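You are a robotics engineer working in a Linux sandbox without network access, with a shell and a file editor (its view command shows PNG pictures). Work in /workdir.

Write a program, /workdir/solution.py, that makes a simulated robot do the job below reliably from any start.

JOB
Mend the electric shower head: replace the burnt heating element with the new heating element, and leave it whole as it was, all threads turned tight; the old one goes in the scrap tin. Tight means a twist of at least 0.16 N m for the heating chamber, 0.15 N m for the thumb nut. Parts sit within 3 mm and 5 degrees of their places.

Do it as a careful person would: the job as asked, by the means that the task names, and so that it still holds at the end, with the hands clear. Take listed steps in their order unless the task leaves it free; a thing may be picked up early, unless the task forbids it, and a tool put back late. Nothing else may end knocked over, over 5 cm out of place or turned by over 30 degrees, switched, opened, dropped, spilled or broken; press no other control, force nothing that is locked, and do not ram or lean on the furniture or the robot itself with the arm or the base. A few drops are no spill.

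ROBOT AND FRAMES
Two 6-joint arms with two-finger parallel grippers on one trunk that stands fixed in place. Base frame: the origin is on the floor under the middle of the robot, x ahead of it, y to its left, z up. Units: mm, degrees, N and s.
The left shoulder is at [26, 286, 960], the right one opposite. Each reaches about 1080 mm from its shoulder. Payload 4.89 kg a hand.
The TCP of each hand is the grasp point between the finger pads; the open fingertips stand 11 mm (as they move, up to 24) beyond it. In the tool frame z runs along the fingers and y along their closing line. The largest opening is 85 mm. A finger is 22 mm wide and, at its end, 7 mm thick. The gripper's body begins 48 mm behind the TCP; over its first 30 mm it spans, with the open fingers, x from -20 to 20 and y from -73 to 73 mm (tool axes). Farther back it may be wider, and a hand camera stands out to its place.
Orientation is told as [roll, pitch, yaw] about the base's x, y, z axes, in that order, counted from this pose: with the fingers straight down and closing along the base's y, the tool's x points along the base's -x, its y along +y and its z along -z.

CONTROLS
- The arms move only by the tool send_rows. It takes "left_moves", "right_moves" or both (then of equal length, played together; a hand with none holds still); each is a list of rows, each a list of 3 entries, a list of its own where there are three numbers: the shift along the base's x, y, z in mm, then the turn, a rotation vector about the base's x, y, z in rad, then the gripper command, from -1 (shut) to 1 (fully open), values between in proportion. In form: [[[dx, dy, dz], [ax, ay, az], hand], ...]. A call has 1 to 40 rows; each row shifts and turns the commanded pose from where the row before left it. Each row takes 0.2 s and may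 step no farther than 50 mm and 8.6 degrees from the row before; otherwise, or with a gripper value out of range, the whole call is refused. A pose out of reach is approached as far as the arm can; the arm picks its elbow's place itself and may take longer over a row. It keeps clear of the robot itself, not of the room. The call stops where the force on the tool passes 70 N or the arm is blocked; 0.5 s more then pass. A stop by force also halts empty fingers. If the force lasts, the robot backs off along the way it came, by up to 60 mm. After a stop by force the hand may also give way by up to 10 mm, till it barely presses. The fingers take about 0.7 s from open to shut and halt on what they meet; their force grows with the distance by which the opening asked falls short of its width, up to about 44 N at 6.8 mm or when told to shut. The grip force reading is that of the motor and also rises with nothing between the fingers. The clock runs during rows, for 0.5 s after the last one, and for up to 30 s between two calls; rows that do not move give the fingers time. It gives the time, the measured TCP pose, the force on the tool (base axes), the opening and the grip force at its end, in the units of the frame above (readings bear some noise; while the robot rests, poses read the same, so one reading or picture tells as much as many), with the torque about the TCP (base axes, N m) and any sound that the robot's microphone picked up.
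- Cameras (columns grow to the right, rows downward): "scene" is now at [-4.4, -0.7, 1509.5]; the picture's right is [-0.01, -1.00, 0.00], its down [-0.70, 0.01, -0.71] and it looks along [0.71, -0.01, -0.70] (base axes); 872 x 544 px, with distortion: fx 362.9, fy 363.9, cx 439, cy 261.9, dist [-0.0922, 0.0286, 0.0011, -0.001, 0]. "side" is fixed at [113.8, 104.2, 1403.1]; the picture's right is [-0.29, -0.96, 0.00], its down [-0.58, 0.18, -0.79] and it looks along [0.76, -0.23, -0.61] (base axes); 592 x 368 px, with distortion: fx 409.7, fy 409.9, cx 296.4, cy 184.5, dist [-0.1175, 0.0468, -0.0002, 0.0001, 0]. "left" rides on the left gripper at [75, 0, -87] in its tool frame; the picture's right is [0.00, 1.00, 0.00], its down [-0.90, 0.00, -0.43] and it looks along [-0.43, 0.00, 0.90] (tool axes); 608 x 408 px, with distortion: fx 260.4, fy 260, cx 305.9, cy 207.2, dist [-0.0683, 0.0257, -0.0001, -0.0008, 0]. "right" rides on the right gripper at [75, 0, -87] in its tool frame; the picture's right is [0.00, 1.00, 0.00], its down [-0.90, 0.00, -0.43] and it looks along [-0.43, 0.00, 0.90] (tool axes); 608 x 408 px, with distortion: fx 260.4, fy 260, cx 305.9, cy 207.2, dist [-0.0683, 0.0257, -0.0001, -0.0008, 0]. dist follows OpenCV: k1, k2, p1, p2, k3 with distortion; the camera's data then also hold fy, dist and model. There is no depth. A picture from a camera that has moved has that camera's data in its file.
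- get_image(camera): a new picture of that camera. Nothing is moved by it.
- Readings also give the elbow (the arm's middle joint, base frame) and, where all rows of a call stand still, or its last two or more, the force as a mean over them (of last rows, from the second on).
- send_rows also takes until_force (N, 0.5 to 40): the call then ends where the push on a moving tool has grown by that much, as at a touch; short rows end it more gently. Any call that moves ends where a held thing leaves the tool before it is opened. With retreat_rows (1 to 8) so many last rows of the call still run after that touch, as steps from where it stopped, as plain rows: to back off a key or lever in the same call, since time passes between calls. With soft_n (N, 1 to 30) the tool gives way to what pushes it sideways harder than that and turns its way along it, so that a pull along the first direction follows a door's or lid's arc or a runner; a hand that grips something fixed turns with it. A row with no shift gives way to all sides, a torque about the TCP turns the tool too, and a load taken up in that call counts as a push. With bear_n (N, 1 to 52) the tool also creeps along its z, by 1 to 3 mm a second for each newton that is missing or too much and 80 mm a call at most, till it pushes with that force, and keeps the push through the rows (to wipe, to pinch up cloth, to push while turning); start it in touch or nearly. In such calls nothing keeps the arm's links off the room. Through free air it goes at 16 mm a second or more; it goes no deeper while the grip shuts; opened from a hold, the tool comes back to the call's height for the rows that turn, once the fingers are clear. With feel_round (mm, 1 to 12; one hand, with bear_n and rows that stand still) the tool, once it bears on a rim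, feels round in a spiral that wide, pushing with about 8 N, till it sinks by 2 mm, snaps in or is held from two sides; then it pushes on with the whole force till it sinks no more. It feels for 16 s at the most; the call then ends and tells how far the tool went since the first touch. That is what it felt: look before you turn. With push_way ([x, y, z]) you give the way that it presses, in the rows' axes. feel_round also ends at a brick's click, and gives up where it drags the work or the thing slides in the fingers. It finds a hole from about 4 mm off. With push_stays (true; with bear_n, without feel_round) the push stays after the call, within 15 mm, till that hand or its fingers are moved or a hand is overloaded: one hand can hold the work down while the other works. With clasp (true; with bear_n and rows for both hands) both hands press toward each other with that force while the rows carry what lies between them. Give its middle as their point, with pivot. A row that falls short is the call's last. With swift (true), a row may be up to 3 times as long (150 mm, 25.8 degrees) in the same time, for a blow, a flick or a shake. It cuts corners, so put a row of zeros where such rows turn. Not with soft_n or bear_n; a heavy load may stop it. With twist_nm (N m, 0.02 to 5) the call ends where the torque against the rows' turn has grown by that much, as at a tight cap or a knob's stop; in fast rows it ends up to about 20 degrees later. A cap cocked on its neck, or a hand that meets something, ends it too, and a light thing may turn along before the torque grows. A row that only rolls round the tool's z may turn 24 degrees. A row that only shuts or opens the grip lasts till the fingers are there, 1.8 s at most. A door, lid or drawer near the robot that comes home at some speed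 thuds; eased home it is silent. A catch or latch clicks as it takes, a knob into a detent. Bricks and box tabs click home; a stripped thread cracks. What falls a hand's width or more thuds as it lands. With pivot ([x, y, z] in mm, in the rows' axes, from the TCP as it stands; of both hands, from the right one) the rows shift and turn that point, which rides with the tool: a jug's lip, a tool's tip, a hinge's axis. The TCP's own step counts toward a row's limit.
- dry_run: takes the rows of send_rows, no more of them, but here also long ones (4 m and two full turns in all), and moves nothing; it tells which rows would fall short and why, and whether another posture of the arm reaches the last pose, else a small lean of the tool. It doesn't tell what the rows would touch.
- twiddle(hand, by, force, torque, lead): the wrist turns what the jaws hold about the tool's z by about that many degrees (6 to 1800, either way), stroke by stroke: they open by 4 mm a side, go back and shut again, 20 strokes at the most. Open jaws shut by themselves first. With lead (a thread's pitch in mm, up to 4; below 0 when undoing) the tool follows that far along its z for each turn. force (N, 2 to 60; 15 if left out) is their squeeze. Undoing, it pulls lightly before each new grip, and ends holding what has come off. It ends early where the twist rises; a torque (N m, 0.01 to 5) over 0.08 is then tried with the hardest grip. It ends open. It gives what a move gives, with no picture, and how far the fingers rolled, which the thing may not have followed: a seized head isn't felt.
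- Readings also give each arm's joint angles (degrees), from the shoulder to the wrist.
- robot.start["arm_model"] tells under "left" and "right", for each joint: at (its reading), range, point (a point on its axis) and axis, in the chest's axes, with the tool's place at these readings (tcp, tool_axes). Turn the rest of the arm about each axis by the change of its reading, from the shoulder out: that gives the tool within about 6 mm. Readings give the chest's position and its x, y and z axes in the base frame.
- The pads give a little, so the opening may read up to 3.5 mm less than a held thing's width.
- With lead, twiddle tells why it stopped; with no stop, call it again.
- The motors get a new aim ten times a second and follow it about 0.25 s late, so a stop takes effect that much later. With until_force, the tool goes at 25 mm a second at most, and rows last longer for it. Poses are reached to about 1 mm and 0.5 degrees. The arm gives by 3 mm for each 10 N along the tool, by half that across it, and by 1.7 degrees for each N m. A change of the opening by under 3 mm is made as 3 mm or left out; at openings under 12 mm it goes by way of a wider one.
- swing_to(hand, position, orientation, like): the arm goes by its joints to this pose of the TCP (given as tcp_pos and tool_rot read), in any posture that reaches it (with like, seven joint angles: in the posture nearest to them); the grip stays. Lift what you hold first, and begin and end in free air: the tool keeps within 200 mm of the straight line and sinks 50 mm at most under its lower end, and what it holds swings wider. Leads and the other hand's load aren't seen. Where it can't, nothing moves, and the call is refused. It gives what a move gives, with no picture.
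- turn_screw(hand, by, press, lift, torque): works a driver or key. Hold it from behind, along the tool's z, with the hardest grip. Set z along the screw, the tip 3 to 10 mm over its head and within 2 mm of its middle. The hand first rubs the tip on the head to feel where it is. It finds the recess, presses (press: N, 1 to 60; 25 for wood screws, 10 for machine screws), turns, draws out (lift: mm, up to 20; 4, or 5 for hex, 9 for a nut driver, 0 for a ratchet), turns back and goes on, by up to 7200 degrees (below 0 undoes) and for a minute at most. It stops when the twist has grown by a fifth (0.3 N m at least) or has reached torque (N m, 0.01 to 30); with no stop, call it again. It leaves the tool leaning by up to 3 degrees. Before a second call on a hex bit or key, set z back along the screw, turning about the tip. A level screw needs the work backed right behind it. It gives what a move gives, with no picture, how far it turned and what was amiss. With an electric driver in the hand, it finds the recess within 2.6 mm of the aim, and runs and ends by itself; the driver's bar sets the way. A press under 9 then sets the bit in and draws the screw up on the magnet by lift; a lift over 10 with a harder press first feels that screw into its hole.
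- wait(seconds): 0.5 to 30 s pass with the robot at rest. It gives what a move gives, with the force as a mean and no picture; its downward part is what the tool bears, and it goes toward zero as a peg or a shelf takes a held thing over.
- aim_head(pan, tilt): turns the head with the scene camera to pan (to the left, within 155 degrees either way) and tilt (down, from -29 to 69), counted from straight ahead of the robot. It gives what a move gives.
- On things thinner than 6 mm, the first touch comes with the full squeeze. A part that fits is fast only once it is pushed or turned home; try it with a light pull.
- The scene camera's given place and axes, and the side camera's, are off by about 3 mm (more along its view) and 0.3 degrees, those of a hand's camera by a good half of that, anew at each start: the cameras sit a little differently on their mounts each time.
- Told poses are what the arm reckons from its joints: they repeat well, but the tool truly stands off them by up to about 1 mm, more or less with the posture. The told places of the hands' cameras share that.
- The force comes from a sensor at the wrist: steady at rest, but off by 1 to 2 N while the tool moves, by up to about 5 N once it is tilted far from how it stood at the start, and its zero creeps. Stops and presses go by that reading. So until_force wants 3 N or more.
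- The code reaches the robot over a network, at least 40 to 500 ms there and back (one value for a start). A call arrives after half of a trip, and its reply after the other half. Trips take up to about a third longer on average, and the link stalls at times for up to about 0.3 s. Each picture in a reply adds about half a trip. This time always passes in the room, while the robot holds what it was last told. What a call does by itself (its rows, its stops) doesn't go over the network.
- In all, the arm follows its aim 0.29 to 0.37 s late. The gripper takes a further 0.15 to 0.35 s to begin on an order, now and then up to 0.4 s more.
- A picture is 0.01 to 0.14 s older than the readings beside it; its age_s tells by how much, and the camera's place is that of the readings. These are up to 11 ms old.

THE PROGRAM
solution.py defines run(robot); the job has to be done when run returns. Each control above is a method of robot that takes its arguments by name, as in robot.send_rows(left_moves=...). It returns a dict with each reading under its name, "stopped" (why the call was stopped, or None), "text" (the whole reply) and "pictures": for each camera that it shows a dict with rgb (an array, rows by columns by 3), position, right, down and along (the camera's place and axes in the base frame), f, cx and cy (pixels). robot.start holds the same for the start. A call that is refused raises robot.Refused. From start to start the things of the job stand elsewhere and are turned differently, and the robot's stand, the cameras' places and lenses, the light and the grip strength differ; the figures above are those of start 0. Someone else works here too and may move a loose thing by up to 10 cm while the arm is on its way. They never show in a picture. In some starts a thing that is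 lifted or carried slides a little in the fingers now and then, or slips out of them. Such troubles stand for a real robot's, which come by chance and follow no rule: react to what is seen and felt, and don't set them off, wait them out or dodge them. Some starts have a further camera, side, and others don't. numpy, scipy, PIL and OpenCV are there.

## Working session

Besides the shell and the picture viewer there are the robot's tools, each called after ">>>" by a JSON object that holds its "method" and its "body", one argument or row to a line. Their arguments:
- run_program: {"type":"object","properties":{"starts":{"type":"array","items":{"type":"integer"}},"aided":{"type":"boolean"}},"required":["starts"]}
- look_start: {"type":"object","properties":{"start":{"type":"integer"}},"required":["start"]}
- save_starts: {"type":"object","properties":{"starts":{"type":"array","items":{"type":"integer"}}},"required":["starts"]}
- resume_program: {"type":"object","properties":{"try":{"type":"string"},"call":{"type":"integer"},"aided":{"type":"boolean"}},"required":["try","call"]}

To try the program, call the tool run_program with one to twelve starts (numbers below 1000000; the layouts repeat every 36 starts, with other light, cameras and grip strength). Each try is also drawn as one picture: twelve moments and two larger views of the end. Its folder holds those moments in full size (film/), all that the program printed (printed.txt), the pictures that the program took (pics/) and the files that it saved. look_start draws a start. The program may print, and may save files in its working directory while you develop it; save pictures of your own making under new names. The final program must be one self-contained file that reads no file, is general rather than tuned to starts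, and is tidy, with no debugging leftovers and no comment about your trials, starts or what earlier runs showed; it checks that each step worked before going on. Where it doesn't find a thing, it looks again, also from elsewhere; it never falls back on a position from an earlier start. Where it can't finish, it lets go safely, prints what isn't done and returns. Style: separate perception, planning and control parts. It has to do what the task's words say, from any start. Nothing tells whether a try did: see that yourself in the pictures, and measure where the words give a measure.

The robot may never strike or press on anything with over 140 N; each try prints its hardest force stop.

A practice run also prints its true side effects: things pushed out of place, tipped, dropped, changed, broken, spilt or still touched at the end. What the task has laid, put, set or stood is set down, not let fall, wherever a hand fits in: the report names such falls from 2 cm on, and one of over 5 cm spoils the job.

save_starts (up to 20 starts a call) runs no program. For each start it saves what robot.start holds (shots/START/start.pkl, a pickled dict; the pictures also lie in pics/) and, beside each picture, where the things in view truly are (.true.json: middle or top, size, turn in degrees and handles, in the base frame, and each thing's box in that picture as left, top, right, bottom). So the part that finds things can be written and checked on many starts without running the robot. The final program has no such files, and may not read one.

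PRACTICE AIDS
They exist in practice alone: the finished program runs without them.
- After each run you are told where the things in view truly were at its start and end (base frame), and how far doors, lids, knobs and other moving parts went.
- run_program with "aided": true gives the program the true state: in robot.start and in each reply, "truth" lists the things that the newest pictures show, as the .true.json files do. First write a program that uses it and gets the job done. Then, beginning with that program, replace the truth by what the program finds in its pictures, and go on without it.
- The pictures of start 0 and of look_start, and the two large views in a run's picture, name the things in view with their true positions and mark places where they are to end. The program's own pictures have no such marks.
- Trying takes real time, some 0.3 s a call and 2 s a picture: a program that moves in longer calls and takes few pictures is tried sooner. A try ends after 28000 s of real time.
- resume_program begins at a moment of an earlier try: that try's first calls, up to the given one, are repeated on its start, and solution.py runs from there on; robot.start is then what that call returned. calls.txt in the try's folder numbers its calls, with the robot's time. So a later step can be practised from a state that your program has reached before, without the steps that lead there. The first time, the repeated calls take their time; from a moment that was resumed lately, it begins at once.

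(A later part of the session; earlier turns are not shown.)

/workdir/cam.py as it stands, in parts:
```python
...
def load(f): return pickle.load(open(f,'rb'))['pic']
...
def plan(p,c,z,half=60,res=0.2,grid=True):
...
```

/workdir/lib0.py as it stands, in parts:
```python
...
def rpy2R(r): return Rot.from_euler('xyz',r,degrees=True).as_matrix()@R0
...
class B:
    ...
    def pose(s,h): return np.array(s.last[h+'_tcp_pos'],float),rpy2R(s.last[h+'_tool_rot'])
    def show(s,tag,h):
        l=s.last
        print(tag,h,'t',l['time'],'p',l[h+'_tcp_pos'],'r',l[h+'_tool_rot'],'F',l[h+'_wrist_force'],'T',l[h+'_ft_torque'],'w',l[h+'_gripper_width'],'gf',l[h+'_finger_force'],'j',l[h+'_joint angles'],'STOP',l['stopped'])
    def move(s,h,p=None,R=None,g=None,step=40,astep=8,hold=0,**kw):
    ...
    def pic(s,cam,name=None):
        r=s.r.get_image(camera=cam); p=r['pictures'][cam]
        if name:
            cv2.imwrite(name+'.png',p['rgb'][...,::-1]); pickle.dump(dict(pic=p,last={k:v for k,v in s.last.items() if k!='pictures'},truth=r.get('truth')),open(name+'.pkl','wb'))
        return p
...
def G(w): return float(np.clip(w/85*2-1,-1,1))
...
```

View /workdir/v/a.png

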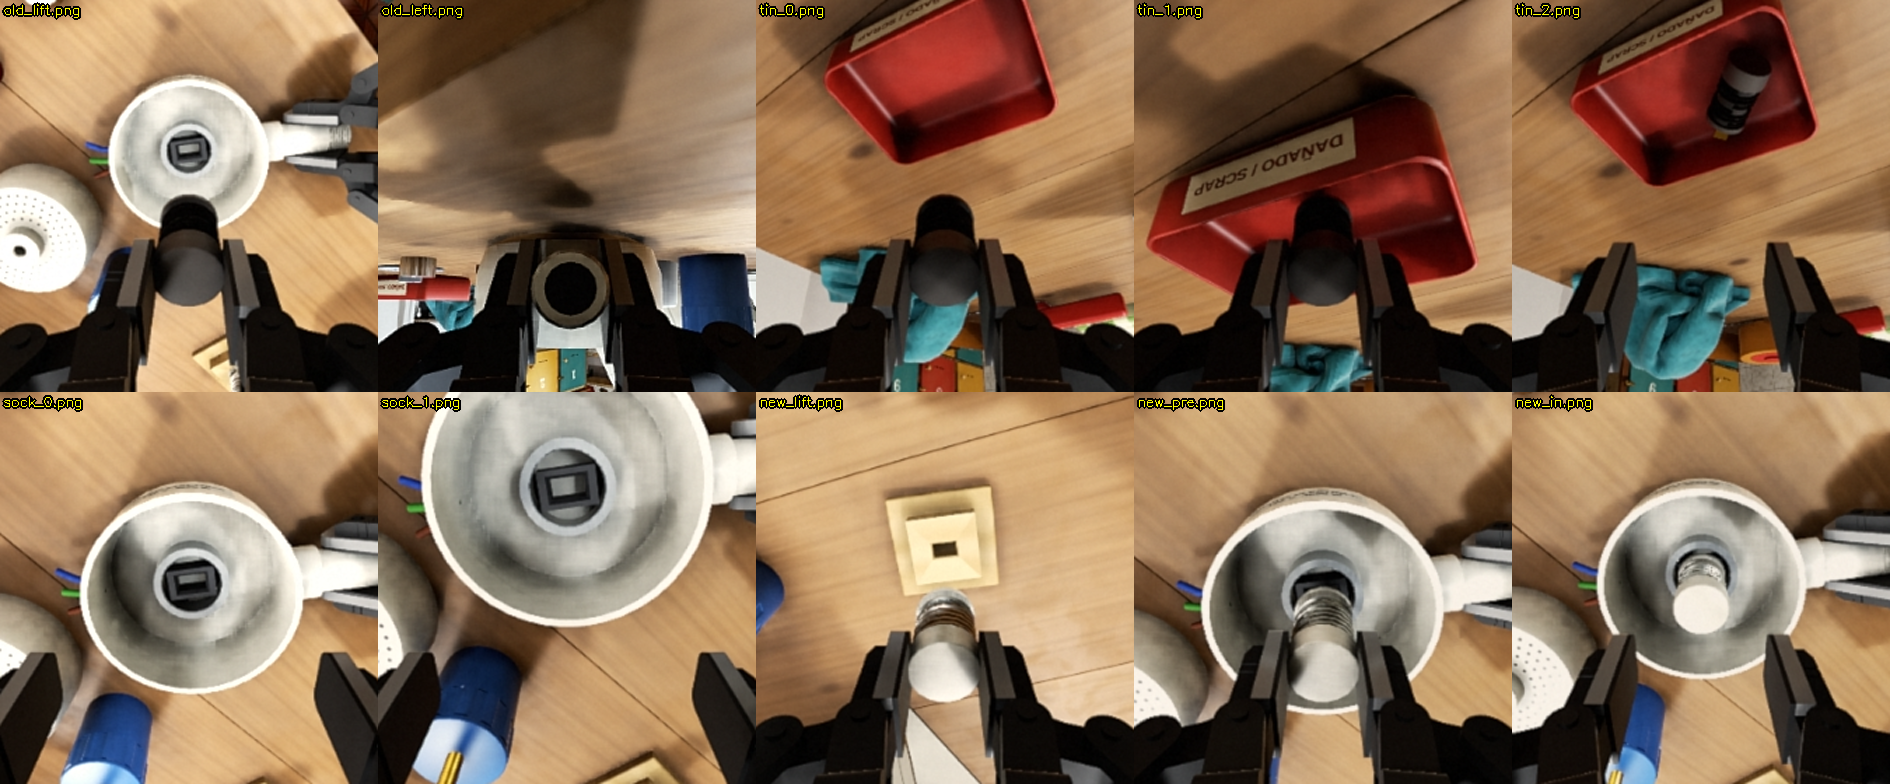

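```bash
cd /workdir/runs/008_start1; grep -E "^push|heard" printed.txt | sed 's/ j \[[^]]*\]//; s/STOP None//; s/ right t//' | cut -c1-150 | tail -9; cd /workdir; python3 -c "
from cam import *
d='runs/008_start1/'
a=plan(load(d+'sock_1.pkl'),(668.5,-85.7),762,25,0.1)
b=plan(load(d+'new_lift.pkl'),(618,138),760,40,0.16)
c=plan(load(d+'tin_2.pkl'),(985,-225),757,40,0.16)
cv2.imwrite('v/a.png',np.hstack([a,b,c]))
"
```

```text
push 437.6 p [668.5, -86.2, 818.6] r [0.1, 0.1, 89.8] F [0.4, -0.3, 0.4] T [0.08, 0.07, 0.0] w 24.8 gf 26.6 
push 438.9 p [668.4, -86.2, 817.7] r [0.1, 0.1, 89.8] F [0.2, -0.6, 2.5] T [0.11, 0.03, 0.01] w 24.8 gf 27.1 
push 440.3 p [668.5, -86.2, 817.6] r [0.1, 0.1, 89.8] F [-0.1, -0.2, 5.1] T [0.01, 0.06, 0.01] w 24.8 gf 26.8 
push 441.7 p [668.6, -86.1, 817.6] r [0.1, 0.1, 89.8] F [-0.7, -0.6, 7.1] T [0.03, 0.05, 0.01] w 24.8 gf 26.4 
push 443.0 p [668.5, -86.0, 817.5] r [-0.1, 0.1, 89.8] F [0.4, -0.6, 11.2] T [-0.01, 0.07, 0.01] w 24.8 gf 27.0 
push 444.4 p [668.8, -85.9, 817.4] r [0.0, 0.1, 89.8] F [-0.5, -1.2, 13.6] T [0.01, 0.09, 0.01] w 24.8 gf 26.4 
push 445.8 p [668.2, -85.7, 816.5] r [-0.1, 0.1, 89.8] F [-1.3, -2.3, 15.6] T [0.08, 0.15, 0.01] w 24.8 gf 26.8 
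   TEXT: right joints allow a turn about the tool's z of: [240.0, -100.0] | heard: snap ["right joints allow a turn about the tool's z of", 'heard']
push 447.1 p [668.3, -85.7, 816.5] r [-0.1, 0.1, 89.8] F [-3.5, -2.3, 17.8] T [0.03, 0.19, 0.0] w 24.8 gf 26.8 
```

View /workdir/v/a.png

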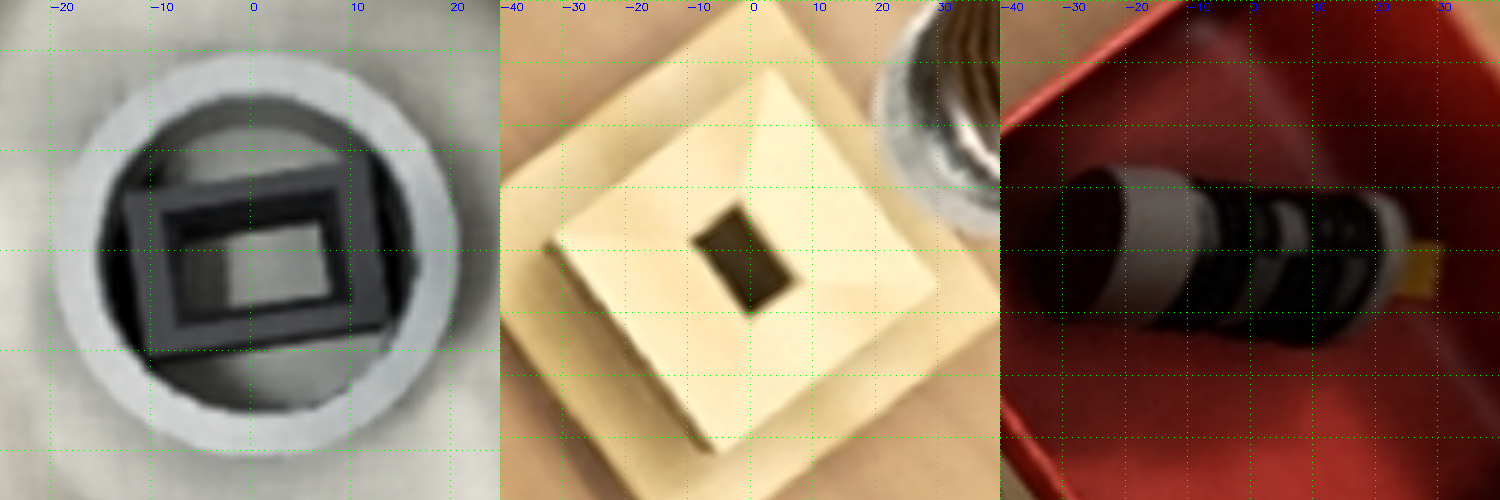

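```bash
cd /workdir; cat > lib1.py <<'E'
def short(b,tag,h='right'):
    l=b.last
    print(tag,l['time'],l[h+'_tcp_pos'],l[h+'_tool_rot'],'F',l[h+'_wrist_force'],'T',l[h+'_ft_torque'],'w',l[h+'_gripper_width'],l.get('heard') or '',(l['stopped'] or '')[:110])
B.show=short
def tr(robot,name,cam='right'):
    for t in robot.get_image(camera=cam)['truth']:
        if name in t['name']: print('     TRUE',t['name'],t['centre'],t['yaw'],t['tilt'],t['foot_top_z'])
E
cat lib0.py lib1.py > solution.py; cat >> solution.py <<'E'
def run(robot):
    b=B(robot); b.grip={'left':-1,'right':G(45)}
    s=np.array([668.5,-85.7,0.]); Rr=rpy2R([0,0,90]); h='right'
    def roll(a,dz,n,**kw):
        b.last=robot.send_rows(right_moves=[[[0,0,dz/n],[0,0,np.radians(a/n)],b.grip[h]]]*n+[[[0,0,0],[0,0,0],b.grip[h]]]*kw.pop('hold',0),**kw); b.show('roll',h)
    def fetch(xy,z,w,g=-1):
        p,_=b.pose(h); b.move(h,[p[0],p[1],930],g=G(w)); b.move(h,[xy[0],xy[1],930],Rr); b.move(h,[xy[0],xy[1],z+20]);b.move(h,[xy[0],xy[1],z],step=10); b.move(h,g=g,hold=1); b.move(h,[xy[0],xy[1],935],step=20); b.move(h,s+[0,0,935])
    fetch((720.5,30.2),805,65)
    roll(120,0,6)
    b.move(h,s+[0,0,835],step=20); b.move(h,s+[0,0,810],step=2,until_force=5); tr(robot,'chamber')
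    for k in range(5):
        roll(-240,0,16,bear_n=5,twist_nm=0.12); tr(robot,'chamber')
        if b.last['stopped']: break
        b.move(h,g=G(58),hold=1); roll(240,0,10); b.move(h,g=-1,hold=1)
    roll(0,0,3)
    for i in range(10):
        roll(-3,0,1,hold=2)
        if b.last['right_ft_torque'][2]>0.3: break
    tr(robot,'chamber')
    b.move(h,g=G(58),hold=1); b.show('left','left'); tr(robot,'chamber')
    p,_=b.pose(h); b.move(h,[p[0],p[1],930]); 
    y=b.last['right_joint angles'][6]; print('j7',y); roll(y+72,0,10)
    for name,xy,z,zt,g in(('sieve',(850.4,-219.4),769,839,-1),('face',(790.3,-19.5),802,852,-1),('seal',(809.7,-139.8),765.5,863.5,G(19))):
        fetch(xy,z,48,g)
        b.move(h,s+[0,0,zt+(856-zt+35) if name!='x' else 0],step=10); b.pic(h,name+'_above')
        b.move(h,s+[0,0,zt-6],step=3,until_force=5); b.move(h,g=G(48),hold=1); tr(robot,name)
    fetch((760,-190),766,48)
    roll(120,0,6)
    b.move(h,s+[0,0,890],step=20); b.move(h,s+[0,0,865],step=2,until_force=5); tr(robot,'nut')
    for k in range(12):
        roll(-240,0,16,bear_n=4,twist_nm=0.1); tr(robot,'nut')
        if b.last['stopped']: break
        b.move(h,g=G(36),hold=1); roll(240,0,10); b.move(h,g=-1,hold=1)
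    roll(0,0,3)
    for i in range(14):
        roll(-3,0,1,hold=2)
        if b.last['right_ft_torque'][2]>0.28: break
    tr(robot,'nut')
E
```

```text
(no output)
```

>>> {"method": "resume_program", "body": {
  "try": "runs/008_start1",
  "call": 200,
  "aided": true
}}

```text
start 1: the program ran to its end; ended at 698 s after 141 calls; force stops 0; side effects: shower body is still touched; shower face is still touched; shower nut is still touched; picture: runs/009_start1/film.png
truly, at the start (base frame, mm): shower body middle [652.0, -88.0, 765.0], turned 8.0 degrees; spray face middle [668.0, -86.0, 814.0], turned 8.0 degrees; seal ring middle [668.0, -86.0, 842.0], turned 8.0 degrees; new heating element middle [618.0, 138.0, 775.0], turned -52.0 degrees; thumb nut middle [668.0, -86.0, 853.0], turned 8.0 degrees; scrap tin top [990.0, -245.0, 744.0], turned -53.0 degrees; spares block middle [618.0, 138.0, 750.0], turned -52.0 degrees; woven napkin middle [570.0, 460.0, 768.0], its own corners [[625.0, 475.0, 765.0], [527.0, 453.0, 740.0], [583.0, 377.0, 740.0], [668.0, 491.0, 740.0]], 23% lying open
truly, at the end (base frame, mm): shower body middle [652.0, -87.0, 765.0], turned 8.0 degrees; sieve disc middle [668.0, -84.0, 817.0], turned 5.0 degrees; spray face middle [668.0, -84.0, 814.0], turned -54.0 degrees; seal ring middle [668.0, -84.0, 842.0], turned -54.0 degrees; new heating element middle [669.0, -84.0, 780.0], turned 8.0 degrees; heating chamber middle [669.0, -84.0, 804.0], turned 22.0 degrees; thumb nut middle [669.0, -84.0, 853.0], turned 175.0 degrees; burnt heating element middle [985.0, -225.0, 757.0], turned -96.0 degrees; scrap tin top [990.0, -245.0, 744.0], turned -53.0 degrees; spares block middle [618.0, 138.0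, 750.0], turned -52.0 degrees; scrap tin middle [990.0, -245.0, 756.0], turned -53.0 degrees; leaflet middle [984.0, 160.0, 873.0], turned -27.0 degrees
, -0.1, -166.7] F [-0.2, 0.0, -0.4] T [0.04, -0.02, 0.0] w 35.5  
move 663.0 [667.6, -84.9, 864.7] [0.3, -0.1, -166.7] F [0.5, -1.3, 0.0] T [-0.03, -0.02, 0.01] w 25.5  
roll 666.9 [668.4, -85.0, 863.9] [0.2, -0.3, -46.8] F [1.7, -3.2, 4.2] T [0.0, 0.09, 0.01] w 25.5  
     TRUE thumb nut [669.0, -84.0, 854.0] -1.0 0 [847.0, 861.0]
move 669.2 [668.5, -85.2, 863.9] [0.2, -0.2, -46.9] F [0.2, -0.1, -0.5] T [0.05, 0.01, -0.01] w 36.3  
roll 672.1 [667.8, -84.5, 861.7] [0.5, -0.1, -166.8] F [0.4, -0.2, -0.4] T [0.07, 0.06, -0.01] w 36.3  
move 673.6 [668.0, -84.7, 861.9] [0.5, -0.1, -166.8] F [1.1, -1.9, 0.0] T [0.06, 0.05, 0.0] w 25.5  
roll 676.9 [668.9, -84.2, 861.3] [0.1, -0.1, 50.7] F [0.7, -0.3, 0.0] T [0.11, -0.08, -0.04] w 25.5  stopped in row 11 (right hand): the torque grew by the amount asked; the commanded pose is now the measured on
     TRUE thumb nut [669.0, -84.0, 853.0] -144.0 0 [846.0, 861.0]
roll 678.4 [668.8, -84.2, 861.3] [0.1, -0.1, 51.0] F [0.3, 0.0, -0.3] T [0.11, -0.03, -0.02] w 25.5  
roll 679.7 [668.9, -84.3, 861.3] [0.1, -0.1, 48.4] F [0.6, -0.8, -0.4] T [0.11, 0.06, 0.03] w 25.5  
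roll 681.1 [668.9, -84.4, 861.3] [0.1, -0.1, 45.2] F [0.9, -0.9, -0.2] T [0.11, 0.09, 0.05] w 25.5  
roll 682.4 [668.9, -84.5, 861.3] [0.1, -0.2, 42.1] F [1.0, -0.7, -0.4] T [0.08, 0.09, 0.03] w 25.5  
roll 683.8 [669.0, -84.5, 861.2] [0.1, -0.2, 39.4] F [0.6, -0.6, -0.1] T [0.06, 0.07, 0.06] w 25.5  
roll 685.2 [669.0, -84.6, 861.2] [0.1, -0.2, 36.3] F [0.6, -0.4, -0.3] T [0.02, 0.06, 0.04] w 25.5  
roll 686.6 [669.1, -84.6, 861.2] [0.2, -0.2, 33.3] F [0.4, -0.9, -0.7] T [0.13, 0.01, 0.03] w 25.5  
roll 687.9 [669.1, -84.7, 861.2] [0.2, -0.2, 30.3] F [0.6, -0.4, -0.6] T [0.03, 0.04, 0.03] w 25.5  
roll 689.3 [669.1, -84.7, 861.2] [0.2, -0.2, 27.2] F [0.3, -0.7, -0.2] T [0.08, 0.01, 0.05] w 25.5  
roll 690.6 [669.1, -84.9, 861.0] [0.1, -0.2, 24.1] F [0.5, -1.0, -0.5] T [0.13, 0.06, 0.05] w 25.5  
roll 692.0 [669.2, -84.6, 861.0] [0.1, -0.2, 21.1] F [0.3, -1.8, 0.2] T [0.06, 0.04, 0.04] w 25.5  
roll 693.4 [669.2, -84.7, 861.0] [0.1, -0.2, 18.1] F [0.9, -0.8, -0.5] T [0.04, 0.11, 0.05] w 25.5  
roll 694.7 [669.2, -84.8, 861.0] [0.1, -0.2, 15.4] F [0.2, -0.4, -0.4] T [0.02, 0.02, 0.03] w 25.5  
roll 696.1 [669.0, -84.5, 861.0] [0.0, -0.2, 12.4] F [0.8, -2.2, -0.8] T [-0.05, 0.01, 0.07] w 25.5  
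roll 697.4 [669.1, -84.7, 861.0] [0.0, -0.2, 9.4] F [0.4, -1.3, -0.4] T [0.07, 0.01, 0.06] w 25.5  
     TRUE thumb nut [669.0, -84.0, 853.0] 175.0 0 [846.0, 860.0]
```

```bash
cd /workdir/runs/009_start1; cut -c1-150 printed.txt | awk '!/^move/ || /stopped/' | head -70
```

```text
roll 465.3 [668.0, -83.6, 934.8] [0.5, 0.1, -166.9] F [0.3, -0.1, -0.3] T [0.04, 0.04, 0.0] w 47.4  
move 469.6 [668.0, -85.7, 822.5] [0.3, 0.0, -167.0] F [0.5, 0.1, 1.5] T [0.07, 0.15, 0.01] w 47.4  stopped in row 10 (right hand): the force on the to
     TRUE heating chamber [669.0, -85.0, 810.0] 22.0 0 [758.0, 863.0]
roll 473.6 [668.6, -86.0, 820.4] [0.0, -0.2, -46.8] F [0.4, -2.0, 2.9] T [-0.27, 0.14, 0.05] w 47.4  
     TRUE heating chamber [669.0, -85.0, 808.0] 142.0 0 [756.0, 860.0]
roll 478.1 [668.5, -85.7, 819.4] [0.5, 0.2, -166.6] F [0.2, 0.2, 0.1] T [0.0, 0.03, 0.0] w 58.5  
roll 485.1 [668.5, -85.3, 817.3] [0.3, 0.0, -46.5] F [-1.0, -0.6, 4.0] T [-0.03, 0.1, 0.05] w 47.7  
     TRUE heating chamber [669.0, -85.0, 806.0] -98.0 0 [754.0, 858.0]
roll 490.1 [668.3, -85.3, 815.6] [0.6, -0.2, -166.5] F [0.2, 0.2, -0.1] T [-0.01, 0.03, 0.01] w 58.8  
roll 496.9 [668.5, -85.3, 813.9] [0.5, -0.1, -27.5] F [0.4, -0.5, 0.5] T [0.03, 0.07, -0.13] w 47.7  stopped in row 16 (right hand): the torque grew b
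     TRUE heating chamber [669.0, -85.0, 804.0] 42.0 0 [752.0, 856.0]
roll 498.4 [668.5, -85.3, 813.9] [0.5, -0.1, -26.9] F [0.4, -0.1, 0.2] T [0.08, 0.07, -0.13] w 47.7  
roll 499.8 [668.4, -85.5, 813.9] [0.5, -0.1, -29.4] F [0.8, -0.4, 0.4] T [0.0, 0.13, 0.17] w 47.7  
roll 501.1 [668.5, -85.6, 813.9] [0.5, -0.1, -32.6] F [0.7, -1.0, 0.1] T [0.06, 0.1, 0.2] w 47.7  
roll 502.5 [668.5, -85.7, 813.8] [0.5, -0.1, -35.4] F [0.5, -0.5, 0.1] T [0.01, 0.05, 0.24] w 47.7  
roll 503.9 [668.5, -85.8, 813.8] [0.5, -0.1, -38.6] F [0.5, -0.7, 0.2] T [0.01, 0.06, 0.27] w 47.7  
roll 505.3 [668.5, -85.8, 813.8] [0.5, -0.1, -41.3] F [0.3, -1.0, 0.3] T [0.07, 0.04, 0.29] w 47.7  
roll 506.6 [668.5, -86.0, 813.9] [0.5, -0.1, -44.4] F [0.4, -0.7, 0.1] T [0.05, 0.05, 0.26] w 47.7  
roll 508.0 [668.5, -85.9, 813.8] [0.5, -0.2, -47.3] F [0.2, -1.8, 0.3] T [0.05, 0.03, 0.4] w 47.7  
     TRUE heating chamber [669.0, -85.0, 804.0] 22.0 0 [752.0, 856.0]
left 509.7 [580.0, -97.8, 772.6] [0.0, -49.9, 8.1] F [0.1, 0.2, 1.3] T [-0.02, 0.08, -0.14] w 20.7  
     TRUE heating chamber [669.0, -85.0, 804.0] 22.0 0 [752.0, 856.0]
j7 65.5
roll 514.0 [668.1, -85.4, 930.0] [0.6, 0.0, 89.9] F [0.3, 0.2, 0.2] T [0.0, 0.05, -0.02] w 58.5  
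move 533.1 [668.5, -85.5, 839.4] [-0.2, 0.0, 89.9] F [1.0, -0.1, 1.1] T [0.03, 0.08, 0.02] w 21.5  stopped in row 20 (right hand): the force on the to
     TRUE sieve disc [669.0, -85.0, 817.0] 8.0 0 [810.0, 824.0]
move 551.8 [668.5, -85.6, 852.6] [0.1, 0.0, 89.9] F [0.3, 0.2, 0.6] T [0.0, 0.01, 0.01] w 28.5  stopped in row 16 (right hand): the force on the tool 
     TRUE spray face [669.0, -85.0, 814.0] 9.0 0 [790.0, 838.0]
move 569.7 [668.0, -85.8, 863.8] [0.1, 0.0, 89.9] F [0.0, -0.2, 1.0] T [0.05, 0.01, 0.0] w 22.9  stopped in row 12 (right hand): the force on the tool
     TRUE seal ring [669.0, -85.0, 842.0] 9.0 0 [838.0, 846.0]
roll 584.5 [668.6, -84.3, 934.5] [0.1, -0.2, -167.0] F [0.3, 0.1, 0.1] T [0.04, 0.03, -0.01] w 24.8  
move 588.2 [668.5, -85.6, 879.2] [0.0, -0.2, -167.1] F [0.3, 0.0, 0.9] T [0.08, 0.04, 0.0] w 24.8  stopped in row 9 (right hand): the force on the too
     TRUE thumb nut [669.0, -85.0, 861.0] 120.0 0 [854.0, 868.0]
roll 593.0 [668.5, -85.7, 878.5] [0.1, -0.1, -46.9] F [-0.2, -0.2, 3.3] T [-0.13, 0.12, 0.03] w 24.8  
     TRUE thumb nut [669.0, -85.0, 860.0] -119.0 0 [853.0, 867.0]
roll 597.5 [668.5, -84.5, 877.2] [0.4, 0.0, -166.7] F [0.1, 0.1, -0.3] T [0.02, 0.03, 0.0] w 35.9  
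roll 603.2 [668.7, -85.6, 876.3] [0.2, 0.0, -47.0] F [-0.4, 0.0, 4.9] T [-0.03, 0.15, 0.04] w 25.5  
     TRUE thumb nut [669.0, -85.0, 859.0] 0.0 0 [852.0, 866.0]
roll 608.0 [668.1, -84.9, 874.8] [0.6, -0.2, -166.6] F [0.1, -0.1, -0.2] T [0.05, 0.02, -0.01] w 35.5  
roll 613.8 [668.7, -85.4, 874.0] [0.3, -0.2, -46.7] F [0.3, -1.5, 3.1] T [-0.12, 0.09, 0.02] w 25.9  
     TRUE thumb nut [669.0, -84.0, 858.0] 120.0 0 [851.0, 865.0]
roll 618.2 [668.2, -85.3, 873.2] [0.5, -0.2, -166.6] F [0.5, 0.0, -0.3] T [0.04, 0.08, 0.01] w 35.9  
roll 623.7 [668.4, -85.3, 872.4] [0.4, -0.3, -46.7] F [2.3, -2.0, 2.6] T [0.02, -0.06, 0.03] w 24.8  
     TRUE thumb nut [669.0, -84.0, 857.0] -120.0 0 [850.0, 864.0]
roll 628.5 [667.9, -85.1, 870.8] [0.5, -0.2, -166.6] F [0.3, -0.3, -0.5] T [0.07, 0.05, 0.0] w 35.9  
roll 634.3 [668.4, -85.4, 870.4] [0.4, -0.3, -46.8] F [2.6, -2.0, 3.0] T [-0.04, 0.01, 0.02] w 25.5  
     TRUE thumb nut [668.0, -84.0, 857.0] 0.0 0 [849.0, 864.0]
roll 639.1 [668.1, -84.6, 868.7] [0.5, -0.2, -166.8] F [0.3, -0.3, -0.1] T [0.08, 0.05, -0.02] w 36.3  
roll 645.4 [668.4, -85.1, 868.3] [0.2, -0.3, -46.9] F [1.1, -2.6, 3.0] T [0.01, 0.05, 0.02] w 25.5  
     TRUE thumb nut [669.0, -84.0, 856.0] 119.0 0 [849.0, 863.0]
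roll 649.9 [668.0, -85.0, 866.4] [0.3, -0.1, -166.7] F [0.3, -0.3, -0.7] T [0.08, 0.04, -0.02] w 36.3  
roll 656.4 [668.7, -85.5, 865.8] [0.2, -0.2, -46.8] F [0.2, -3.4, 4.2] T [-0.17, 0.12, 0.02] w 24.8  
     TRUE thumb nut [669.0, -84.0, 855.0] -121.0 0 [848.0, 862.0]
roll 661.4 [667.5, -84.6, 864.6] [0.2, -0.1, -166.7] F [-0.2, 0.0, -0.4] T [0.04, -0.02, 0.0] w 35.5  
roll 666.9 [668.4, -85.0, 863.9] [0.2, -0.3, -46.8] F [1.7, -3.2, 4.2] T [0.0, 0.09, 0.01] w 25.5  
     TRUE thumb nut [669.0, -84.0, 854.0] -1.0 0 [847.0, 861.0]
roll 672.1 [667.8, -84.5, 861.7] [0.5, -0.1, -166.8] F [0.4, -0.2, -0.4] T [0.07, 0.06, -0.01] w 36.3  
roll 676.9 [668.9, -84.2, 861.3] [0.1, -0.1, 50.7] F [0.7, -0.3, 0.0] T [0.11, -0.08, -0.04] w 25.5  stopped in row 11 (right hand): the torque grew b
     TRUE thumb nut [669.0, -84.0, 853.0] -144.0 0 [846.0, 861.0]
roll 678.4 [668.8, -84.2, 861.3] [0.1, -0.1, 51.0] F [0.3, 0.0, -0.3] T [0.11, -0.03, -0.02] w 25.5  
roll 679.7 [668.9, -84.3, 861.3] [0.1, -0.1, 48.4] F [0.6, -0.8, -0.4] T [0.11, 0.06, 0.03] w 25.5  
roll 681.1 [668.9, -84.4, 861.3] [0.1, -0.1, 45.2] F [0.9, -0.9, -0.2] T [0.11, 0.09, 0.05] w 25.5  
roll 682.4 [668.9, -84.5, 861.3] [0.1, -0.2, 42.1] F [1.0, -0.7, -0.4] T [0.08, 0.09, 0.03] w 25.5  
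roll 683.8 [669.0, -84.5, 861.2] [0.1, -0.2, 39.4] F [0.6, -0.6, -0.1] T [0.06, 0.07, 0.06] w 25.5  
roll 685.2 [669.0, -84.6, 861.2] [0.1, -0.2, 36.3] F [0.6, -0.4, -0.3] T [0.02, 0.06, 0.04] w 25.5  
roll 686.6 [669.1, -84.6, 861.2] [0.2, -0.2, 33.3] F [0.4, -0.9, -0.7] T [0.13, 0.01, 0.03] w 25.5  
roll 687.9 [669.1, -84.7, 861.2] [0.2, -0.2, 30.3] F [0.6, -0.4, -0.6] T [0.03, 0.04, 0.03] w 25.5  
roll 689.3 [669.1, -84.7, 861.2] [0.2, -0.2, 27.2] F [0.3, -0.7, -0.2] T [0.08, 0.01, 0.05] w 25.5  
roll 690.6 [669.1, -84.9, 861.0] [0.1, -0.2, 24.1] F [0.5, -1.0, -0.5] T [0.13, 0.06, 0.05] w 25.5  
roll 692.0 [669.2, -84.6, 861.0] [0.1, -0.2, 21.1] F [0.3, -1.8, 0.2] T [0.06, 0.04, 0.04] w 25.5  
```

```bash
cd /workdir; tail -1 runs/009_start1/calls.txt; cat lib0.py lib1.py > solution.py; cat >> solution.py <<'E'
def run(robot):
    b=B(robot); b.grip={'left':-1,'right':-1}
    s=np.array([668.8,-85.0,0.]); Rr=rpy2R([0,0,90]); h='right'
    def roll(a,dz,n,**kw):
        b.last=robot.send_rows(right_moves=[[[0,0,dz/n],[0,0,np.radians(a/n)],b.grip[h]]]*n+[[[0,0,0],[0,0,0],b.grip[h]]]*kw.pop('hold',0),**kw); b.show('roll',h)
    b.move(h,g=G(40),hold=1); b.move(h,s+[0,0,871]); roll(170,0,8); b.move(h,g=-1,hold=1)
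    roll(-240,-0.8,20,twist_nm=0.12); tr(robot,'nut')
    roll(0,0,3)
    for i in range(30):
        roll(-5,0,1,hold=3)
        if i%6==5: tr(robot,'nut'); b.show('   left','left')
    tr(robot,'')
E
```

```text
341 697.5 s get_image
```

>>> {"method": "resume_program", "body": {
  "try": "runs/009_start1",
  "call": 341,
  "aided": true
}}

```text
start 1: the program crashed; ended at 755 s after 43 calls; force stops 0; side effects: shower body is still touched; shower nut is still touched; picture: runs/010_start1/film.png
truly, at the start (base frame, mm): shower body middle [652.0, -88.0, 765.0], turned 8.0 degrees; spray face middle [668.0, -86.0, 814.0], turned 8.0 degrees; seal ring middle [668.0, -86.0, 842.0], turned 8.0 degrees; new heating element middle [618.0, 138.0, 775.0], turned -52.0 degrees; thumb nut middle [668.0, -86.0, 853.0], turned 8.0 degrees; scrap tin top [990.0, -245.0, 744.0], turned -53.0 degrees; spares block middle [618.0, 138.0, 750.0], turned -52.0 degrees; woven napkin middle [570.0, 460.0, 768.0], its own corners [[625.0, 475.0, 765.0], [527.0, 453.0, 740.0], [583.0, 377.0, 740.0], [668.0, 491.0, 740.0]], 23% lying open
truly, at the end (base frame, mm): shower body middle [653.0, -87.0, 765.0], turned 8.0 degrees; sieve disc middle [668.0, -84.0, 817.0], turned 4.0 degrees; spray face middle [668.0, -84.0, 814.0], turned -59.0 degrees; seal ring middle [668.0, -83.0, 842.0], turned -62.0 degrees; new heating element middle [669.0, -84.0, 780.0], turned 8.0 degrees; heating chamber middle [669.0, -84.0, 804.0], turned 22.0 degrees; thumb nut middle [669.0, -84.0, 853.0], turned 84.0 degrees; burnt heating element middle [985.0, -225.0, 757.0], turned -96.0 degrees; scrap tin top [990.0, -245.0, 744.0], turned -53.0 degrees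; spares block middle [618.0, 138.0, 750.0], turned -52.0 degrees; scrap tin middle [990.0, -245.0, 756.0], turned -53.0 degrees; leaflet middle [984.0, 160.0, 873.0], turned -27.0 degrees
.3, 22.7] F [0.5, -0.1, 0.1] T [-0.02, -0.01, 0.08] w 25.5  
roll 740.7 [668.7, -85.3, 870.9] [0.1, 0.3, 17.7] F [-0.4, -1.0, 0.0] T [0.11, 0.07, 0.12] w 24.8  
roll 742.2 [668.7, -85.1, 871.0] [0.0, 0.1, 12.8] F [2.2, -2.1, 0.0] T [-0.06, -0.04, 0.3] w 24.8  
roll 743.8 [668.5, -85.3, 870.9] [0.1, 0.0, 7.8] F [1.9, -1.6, 0.0] T [-0.07, 0.0, 0.27] w 25.2  
roll 745.4 [668.8, -85.3, 870.8] [0.1, 0.0, 2.9] F [0.8, -1.5, -0.2] T [0.07, 0.01, 0.23] w 25.5  
     TRUE thumb nut [669.0, -84.0, 853.0] 86.0 0 [846.0, 860.0]
   left 745.4 [579.4, -97.1, 772.2] [-0.1, -49.9, 8.1] F [-0.2, 1.5, 0.0] T [-0.03, 0.09, -0.13] w 20.7  
roll 747.0 [668.7, -85.3, 870.8] [0.0, -0.1, -2.2] F [1.3, -1.7, -0.4] T [0.06, 0.02, 0.17] w 25.9  
roll 748.6 [668.7, -85.3, 870.8] [0.3, 0.0, -7.3] F [0.3, -0.7, -0.1] T [0.13, -0.03, 0.14] w 25.9  
roll 750.1 [668.8, -84.9, 870.9] [0.0, -0.1, -12.4] F [0.5, -3.0, -0.1] T [0.02, 0.02, 0.14] w 25.5  
roll 751.7 [668.8, -85.2, 870.8] [0.0, -0.1, -17.5] F [-0.4, -2.1, -0.1] T [0.1, -0.06, 0.07] w 25.2  
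roll 753.2 [668.8, -85.5, 870.8] [0.2, -0.1, -22.3] F [0.3, -1.6, 0.2] T [0.11, 0.0, 0.18] w 24.8  
roll 754.8 [669.2, -85.0, 870.8] [0.0, -0.2, -26.8] F [0.5, -3.4, -0.2] T [0.01, 0.01, 0.3] w 25.2  
     TRUE thumb nut [669.0, -84.0, 853.0] 84.0 0 [846.0, 860.0]
   left 754.8 [579.5, -96.9, 772.2] [-0.3, -49.9, 8.3] F [0.6, 2.7, -0.2] T [-0.12, 0.03, -0.15] w 20.7  
     TRUE shower body [653.0, -87.0, 765.0] 8.0 0 [740.0, 790.0]
     TRUE sieve disc [668.0, -84.0, 817.0] 4.0 0 [810.0, 824.0]
     TRUE spray face [668.0, -84.0, 814.0] -59.0 0 [790.0, 839.0]
     TRUE seal ring [668.0, -83.0, 842.0] -62.0 0 [838.0, 846.0]
     TRUE new heating element [669.0, -84.0, 780.0] 8.0 0 [753.0, 806.0]
     TRUE heating chamber [669.0, -84.0, 804.0] 22.0 0 [752.0, 856.0]
     TRUE thumb nut [669.0, -84.0, 853.0] 84.0 0 [846.0, 860.0]
     TRUE burnt heating element [985.0, -225.0, 757.0] -96.0 90 [743.0, 770.0]
Traceback (most recent call last):
  File "solution.py", line 73, in run
    tr(robot,'')
    ~~^^^^^^^^^^
  File "solution.py", line 61, in tr
    if name in t['name']: print('     TRUE',t['name'],t['centre'],t['yaw'],t['tilt'],t['foot_top_z'])
                                                      ~^^^^^^^^^^
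KeyError: 'centre'
```

```bash
cd /workdir; cut -c1-140 runs/010_start1/printed.txt | head -36
```

```text
move 699.1 [669.0, -84.9, 861.2] [0.1, -0.2, 9.1] F [0.2, -0.4, -0.5] T [0.07, 0.04, 0.0] w 40.3  
move 700.1 [668.2, -84.8, 871.2] [0.1, -0.2, 9.1] F [0.3, -0.2, -1.0] T [0.07, 0.04, -0.01] w 40.3  
roll 702.5 [668.7, -84.6, 870.9] [0.1, -0.2, 179.1] F [0.2, 0.0, -0.2] T [0.03, 0.04, 0.0] w 40.3  
move 704.2 [668.7, -84.9, 871.1] [0.2, -0.1, 179.1] F [0.1, -1.8, 0.6] T [0.02, 0.0, 0.0] w 25.2  
roll 706.1 [668.6, -84.8, 871.0] [0.2, 0.0, 121.1] F [0.2, -0.3, 0.0] T [0.05, 0.07, -0.09] w 24.8  stopped in row 7 (right hand): the torqu
     TRUE thumb nut [669.0, -84.0, 853.0] 121.0 0 [846.0, 860.0]
roll 707.6 [668.6, -84.8, 871.0] [0.2, 0.0, 122.5] F [0.3, 0.1, 0.1] T [0.09, 0.08, -0.03] w 24.8  
roll 709.2 [668.6, -84.9, 870.9] [0.2, 0.0, 117.4] F [0.2, -0.8, -0.2] T [0.05, 0.03, 0.09] w 24.8  
roll 710.7 [668.6, -85.0, 870.9] [0.2, 0.0, 112.6] F [0.4, -0.8, -0.4] T [0.06, 0.07, 0.1] w 24.8  
roll 712.3 [668.6, -85.0, 870.9] [0.2, 0.0, 107.6] F [0.1, -1.1, -0.1] T [0.14, 0.03, 0.12] w 24.8  
roll 713.9 [668.6, -85.1, 870.9] [0.2, 0.1, 102.6] F [0.3, -0.4, -0.3] T [0.05, 0.04, 0.18] w 24.8  
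roll 715.4 [668.6, -85.1, 870.9] [0.1, 0.1, 97.8] F [0.2, -0.4, 0.0] T [0.05, 0.05, 0.19] w 24.8  
roll 717.0 [668.6, -85.1, 870.9] [0.1, 0.1, 92.9] F [0.4, -0.1, -0.3] T [0.04, 0.05, 0.24] w 24.8  
     TRUE thumb nut [669.0, -85.0, 853.0] 95.0 0 [846.0, 860.0]
   left 717.0 [579.6, -97.3, 772.1] [-0.1, -49.9, 7.8] F [1.4, 1.5, 0.0] T [-0.15, 0.1, -0.41] w 20.7  
roll 718.6 [668.7, -85.1, 870.9] [0.1, 0.1, 87.9] F [0.5, 0.1, -0.2] T [0.06, 0.01, 0.27] w 25.2  
roll 720.2 [668.5, -84.9, 871.0] [0.1, 0.1, 82.9] F [0.8, -0.2, -0.1] T [0.11, 0.05, 0.24] w 25.5  
roll 721.8 [668.6, -84.8, 870.9] [0.0, 0.1, 77.9] F [1.2, 0.0, -0.4] T [0.06, 0.08, 0.21] w 25.5  
roll 723.3 [668.7, -84.8, 870.9] [0.0, 0.1, 72.6] F [0.9, -0.3, 0.0] T [0.1, 0.04, 0.19] w 25.9  
roll 724.9 [668.7, -84.8, 870.9] [0.0, 0.1, 67.6] F [0.9, -0.2, -0.2] T [0.06, 0.04, 0.14] w 25.9  
roll 726.4 [668.8, -84.8, 870.9] [0.0, 0.1, 62.6] F [0.6, -0.1, 0.1] T [0.06, 0.03, 0.1] w 25.5  
     TRUE thumb nut [669.0, -85.0, 853.0] 90.0 0 [846.0, 860.0]
   left 726.4 [579.6, -97.4, 772.1] [-0.1, -49.9, 7.9] F [1.1, 0.2, 0.0] T [-0.12, 0.09, -0.32] w 20.7  
roll 728.1 [668.8, -84.8, 870.9] [0.0, 0.1, 57.4] F [-0.3, 0.2, -0.5] T [0.02, -0.01, 0.01] w 25.2  
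roll 729.6 [668.9, -84.8, 870.9] [0.0, 0.1, 53.0] F [1.0, -0.3, -0.4] T [0.06, 0.04, 0.24] w 24.8  
roll 731.2 [669.4, -84.8, 871.0] [0.2, 0.3, 48.0] F [2.0, -0.4, -0.4] T [0.05, -0.04, 0.29] w 25.2  
roll 732.8 [668.4, -85.2, 871.0] [0.0, 0.2, 42.7] F [2.1, -1.1, 0.0] T [0.04, -0.09, 0.24] w 25.5  
roll 734.3 [668.8, -84.7, 870.9] [0.0, 0.0, 37.9] F [2.2, -1.9, -0.1] T [0.01, 0.04, 0.23] w 25.9  
roll 735.9 [668.9, -84.9, 870.9] [0.0, 0.0, 32.9] F [1.9, -0.8, 0.0] T [0.07, 0.0, 0.18] w 25.9  
     TRUE thumb nut [669.0, -85.0, 853.0] 87.0 0 [846.0, 860.0]
   left 735.9 [579.3, -97.2, 772.1] [-0.1, -50.0, 8.1] F [-0.6, 1.7, 0.0] T [-0.11, 0.04, -0.25] w 20.7  
roll 737.6 [668.8, -85.1, 870.8] [0.1, 0.3, 27.7] F [0.6, -1.1, -0.1] T [0.01, -0.01, 0.13] w 25.9  
roll 739.1 [668.9, -85.2, 870.8] [0.1, 0.3, 22.7] F [0.5, -0.1, 0.1] T [-0.02, -0.01, 0.08] w 25.5  
roll 740.7 [668.7, -85.3, 870.9] [0.1, 0.3, 17.7] F [-0.4, -1.0, 0.0] T [0.11, 0.07, 0.12] w 24.8  
roll 742.2 [668.7, -85.1, 871.0] [0.0, 0.1, 12.8] F [2.2, -2.1, 0.0] T [-0.06, -0.04, 0.3] w 24.8  
roll 743.8 [668.5, -85.3, 870.9] [0.1, 0.0, 7.8] F [1.9, -1.6, 0.0] T [-0.07, 0.0, 0.27] w 25.2  
```

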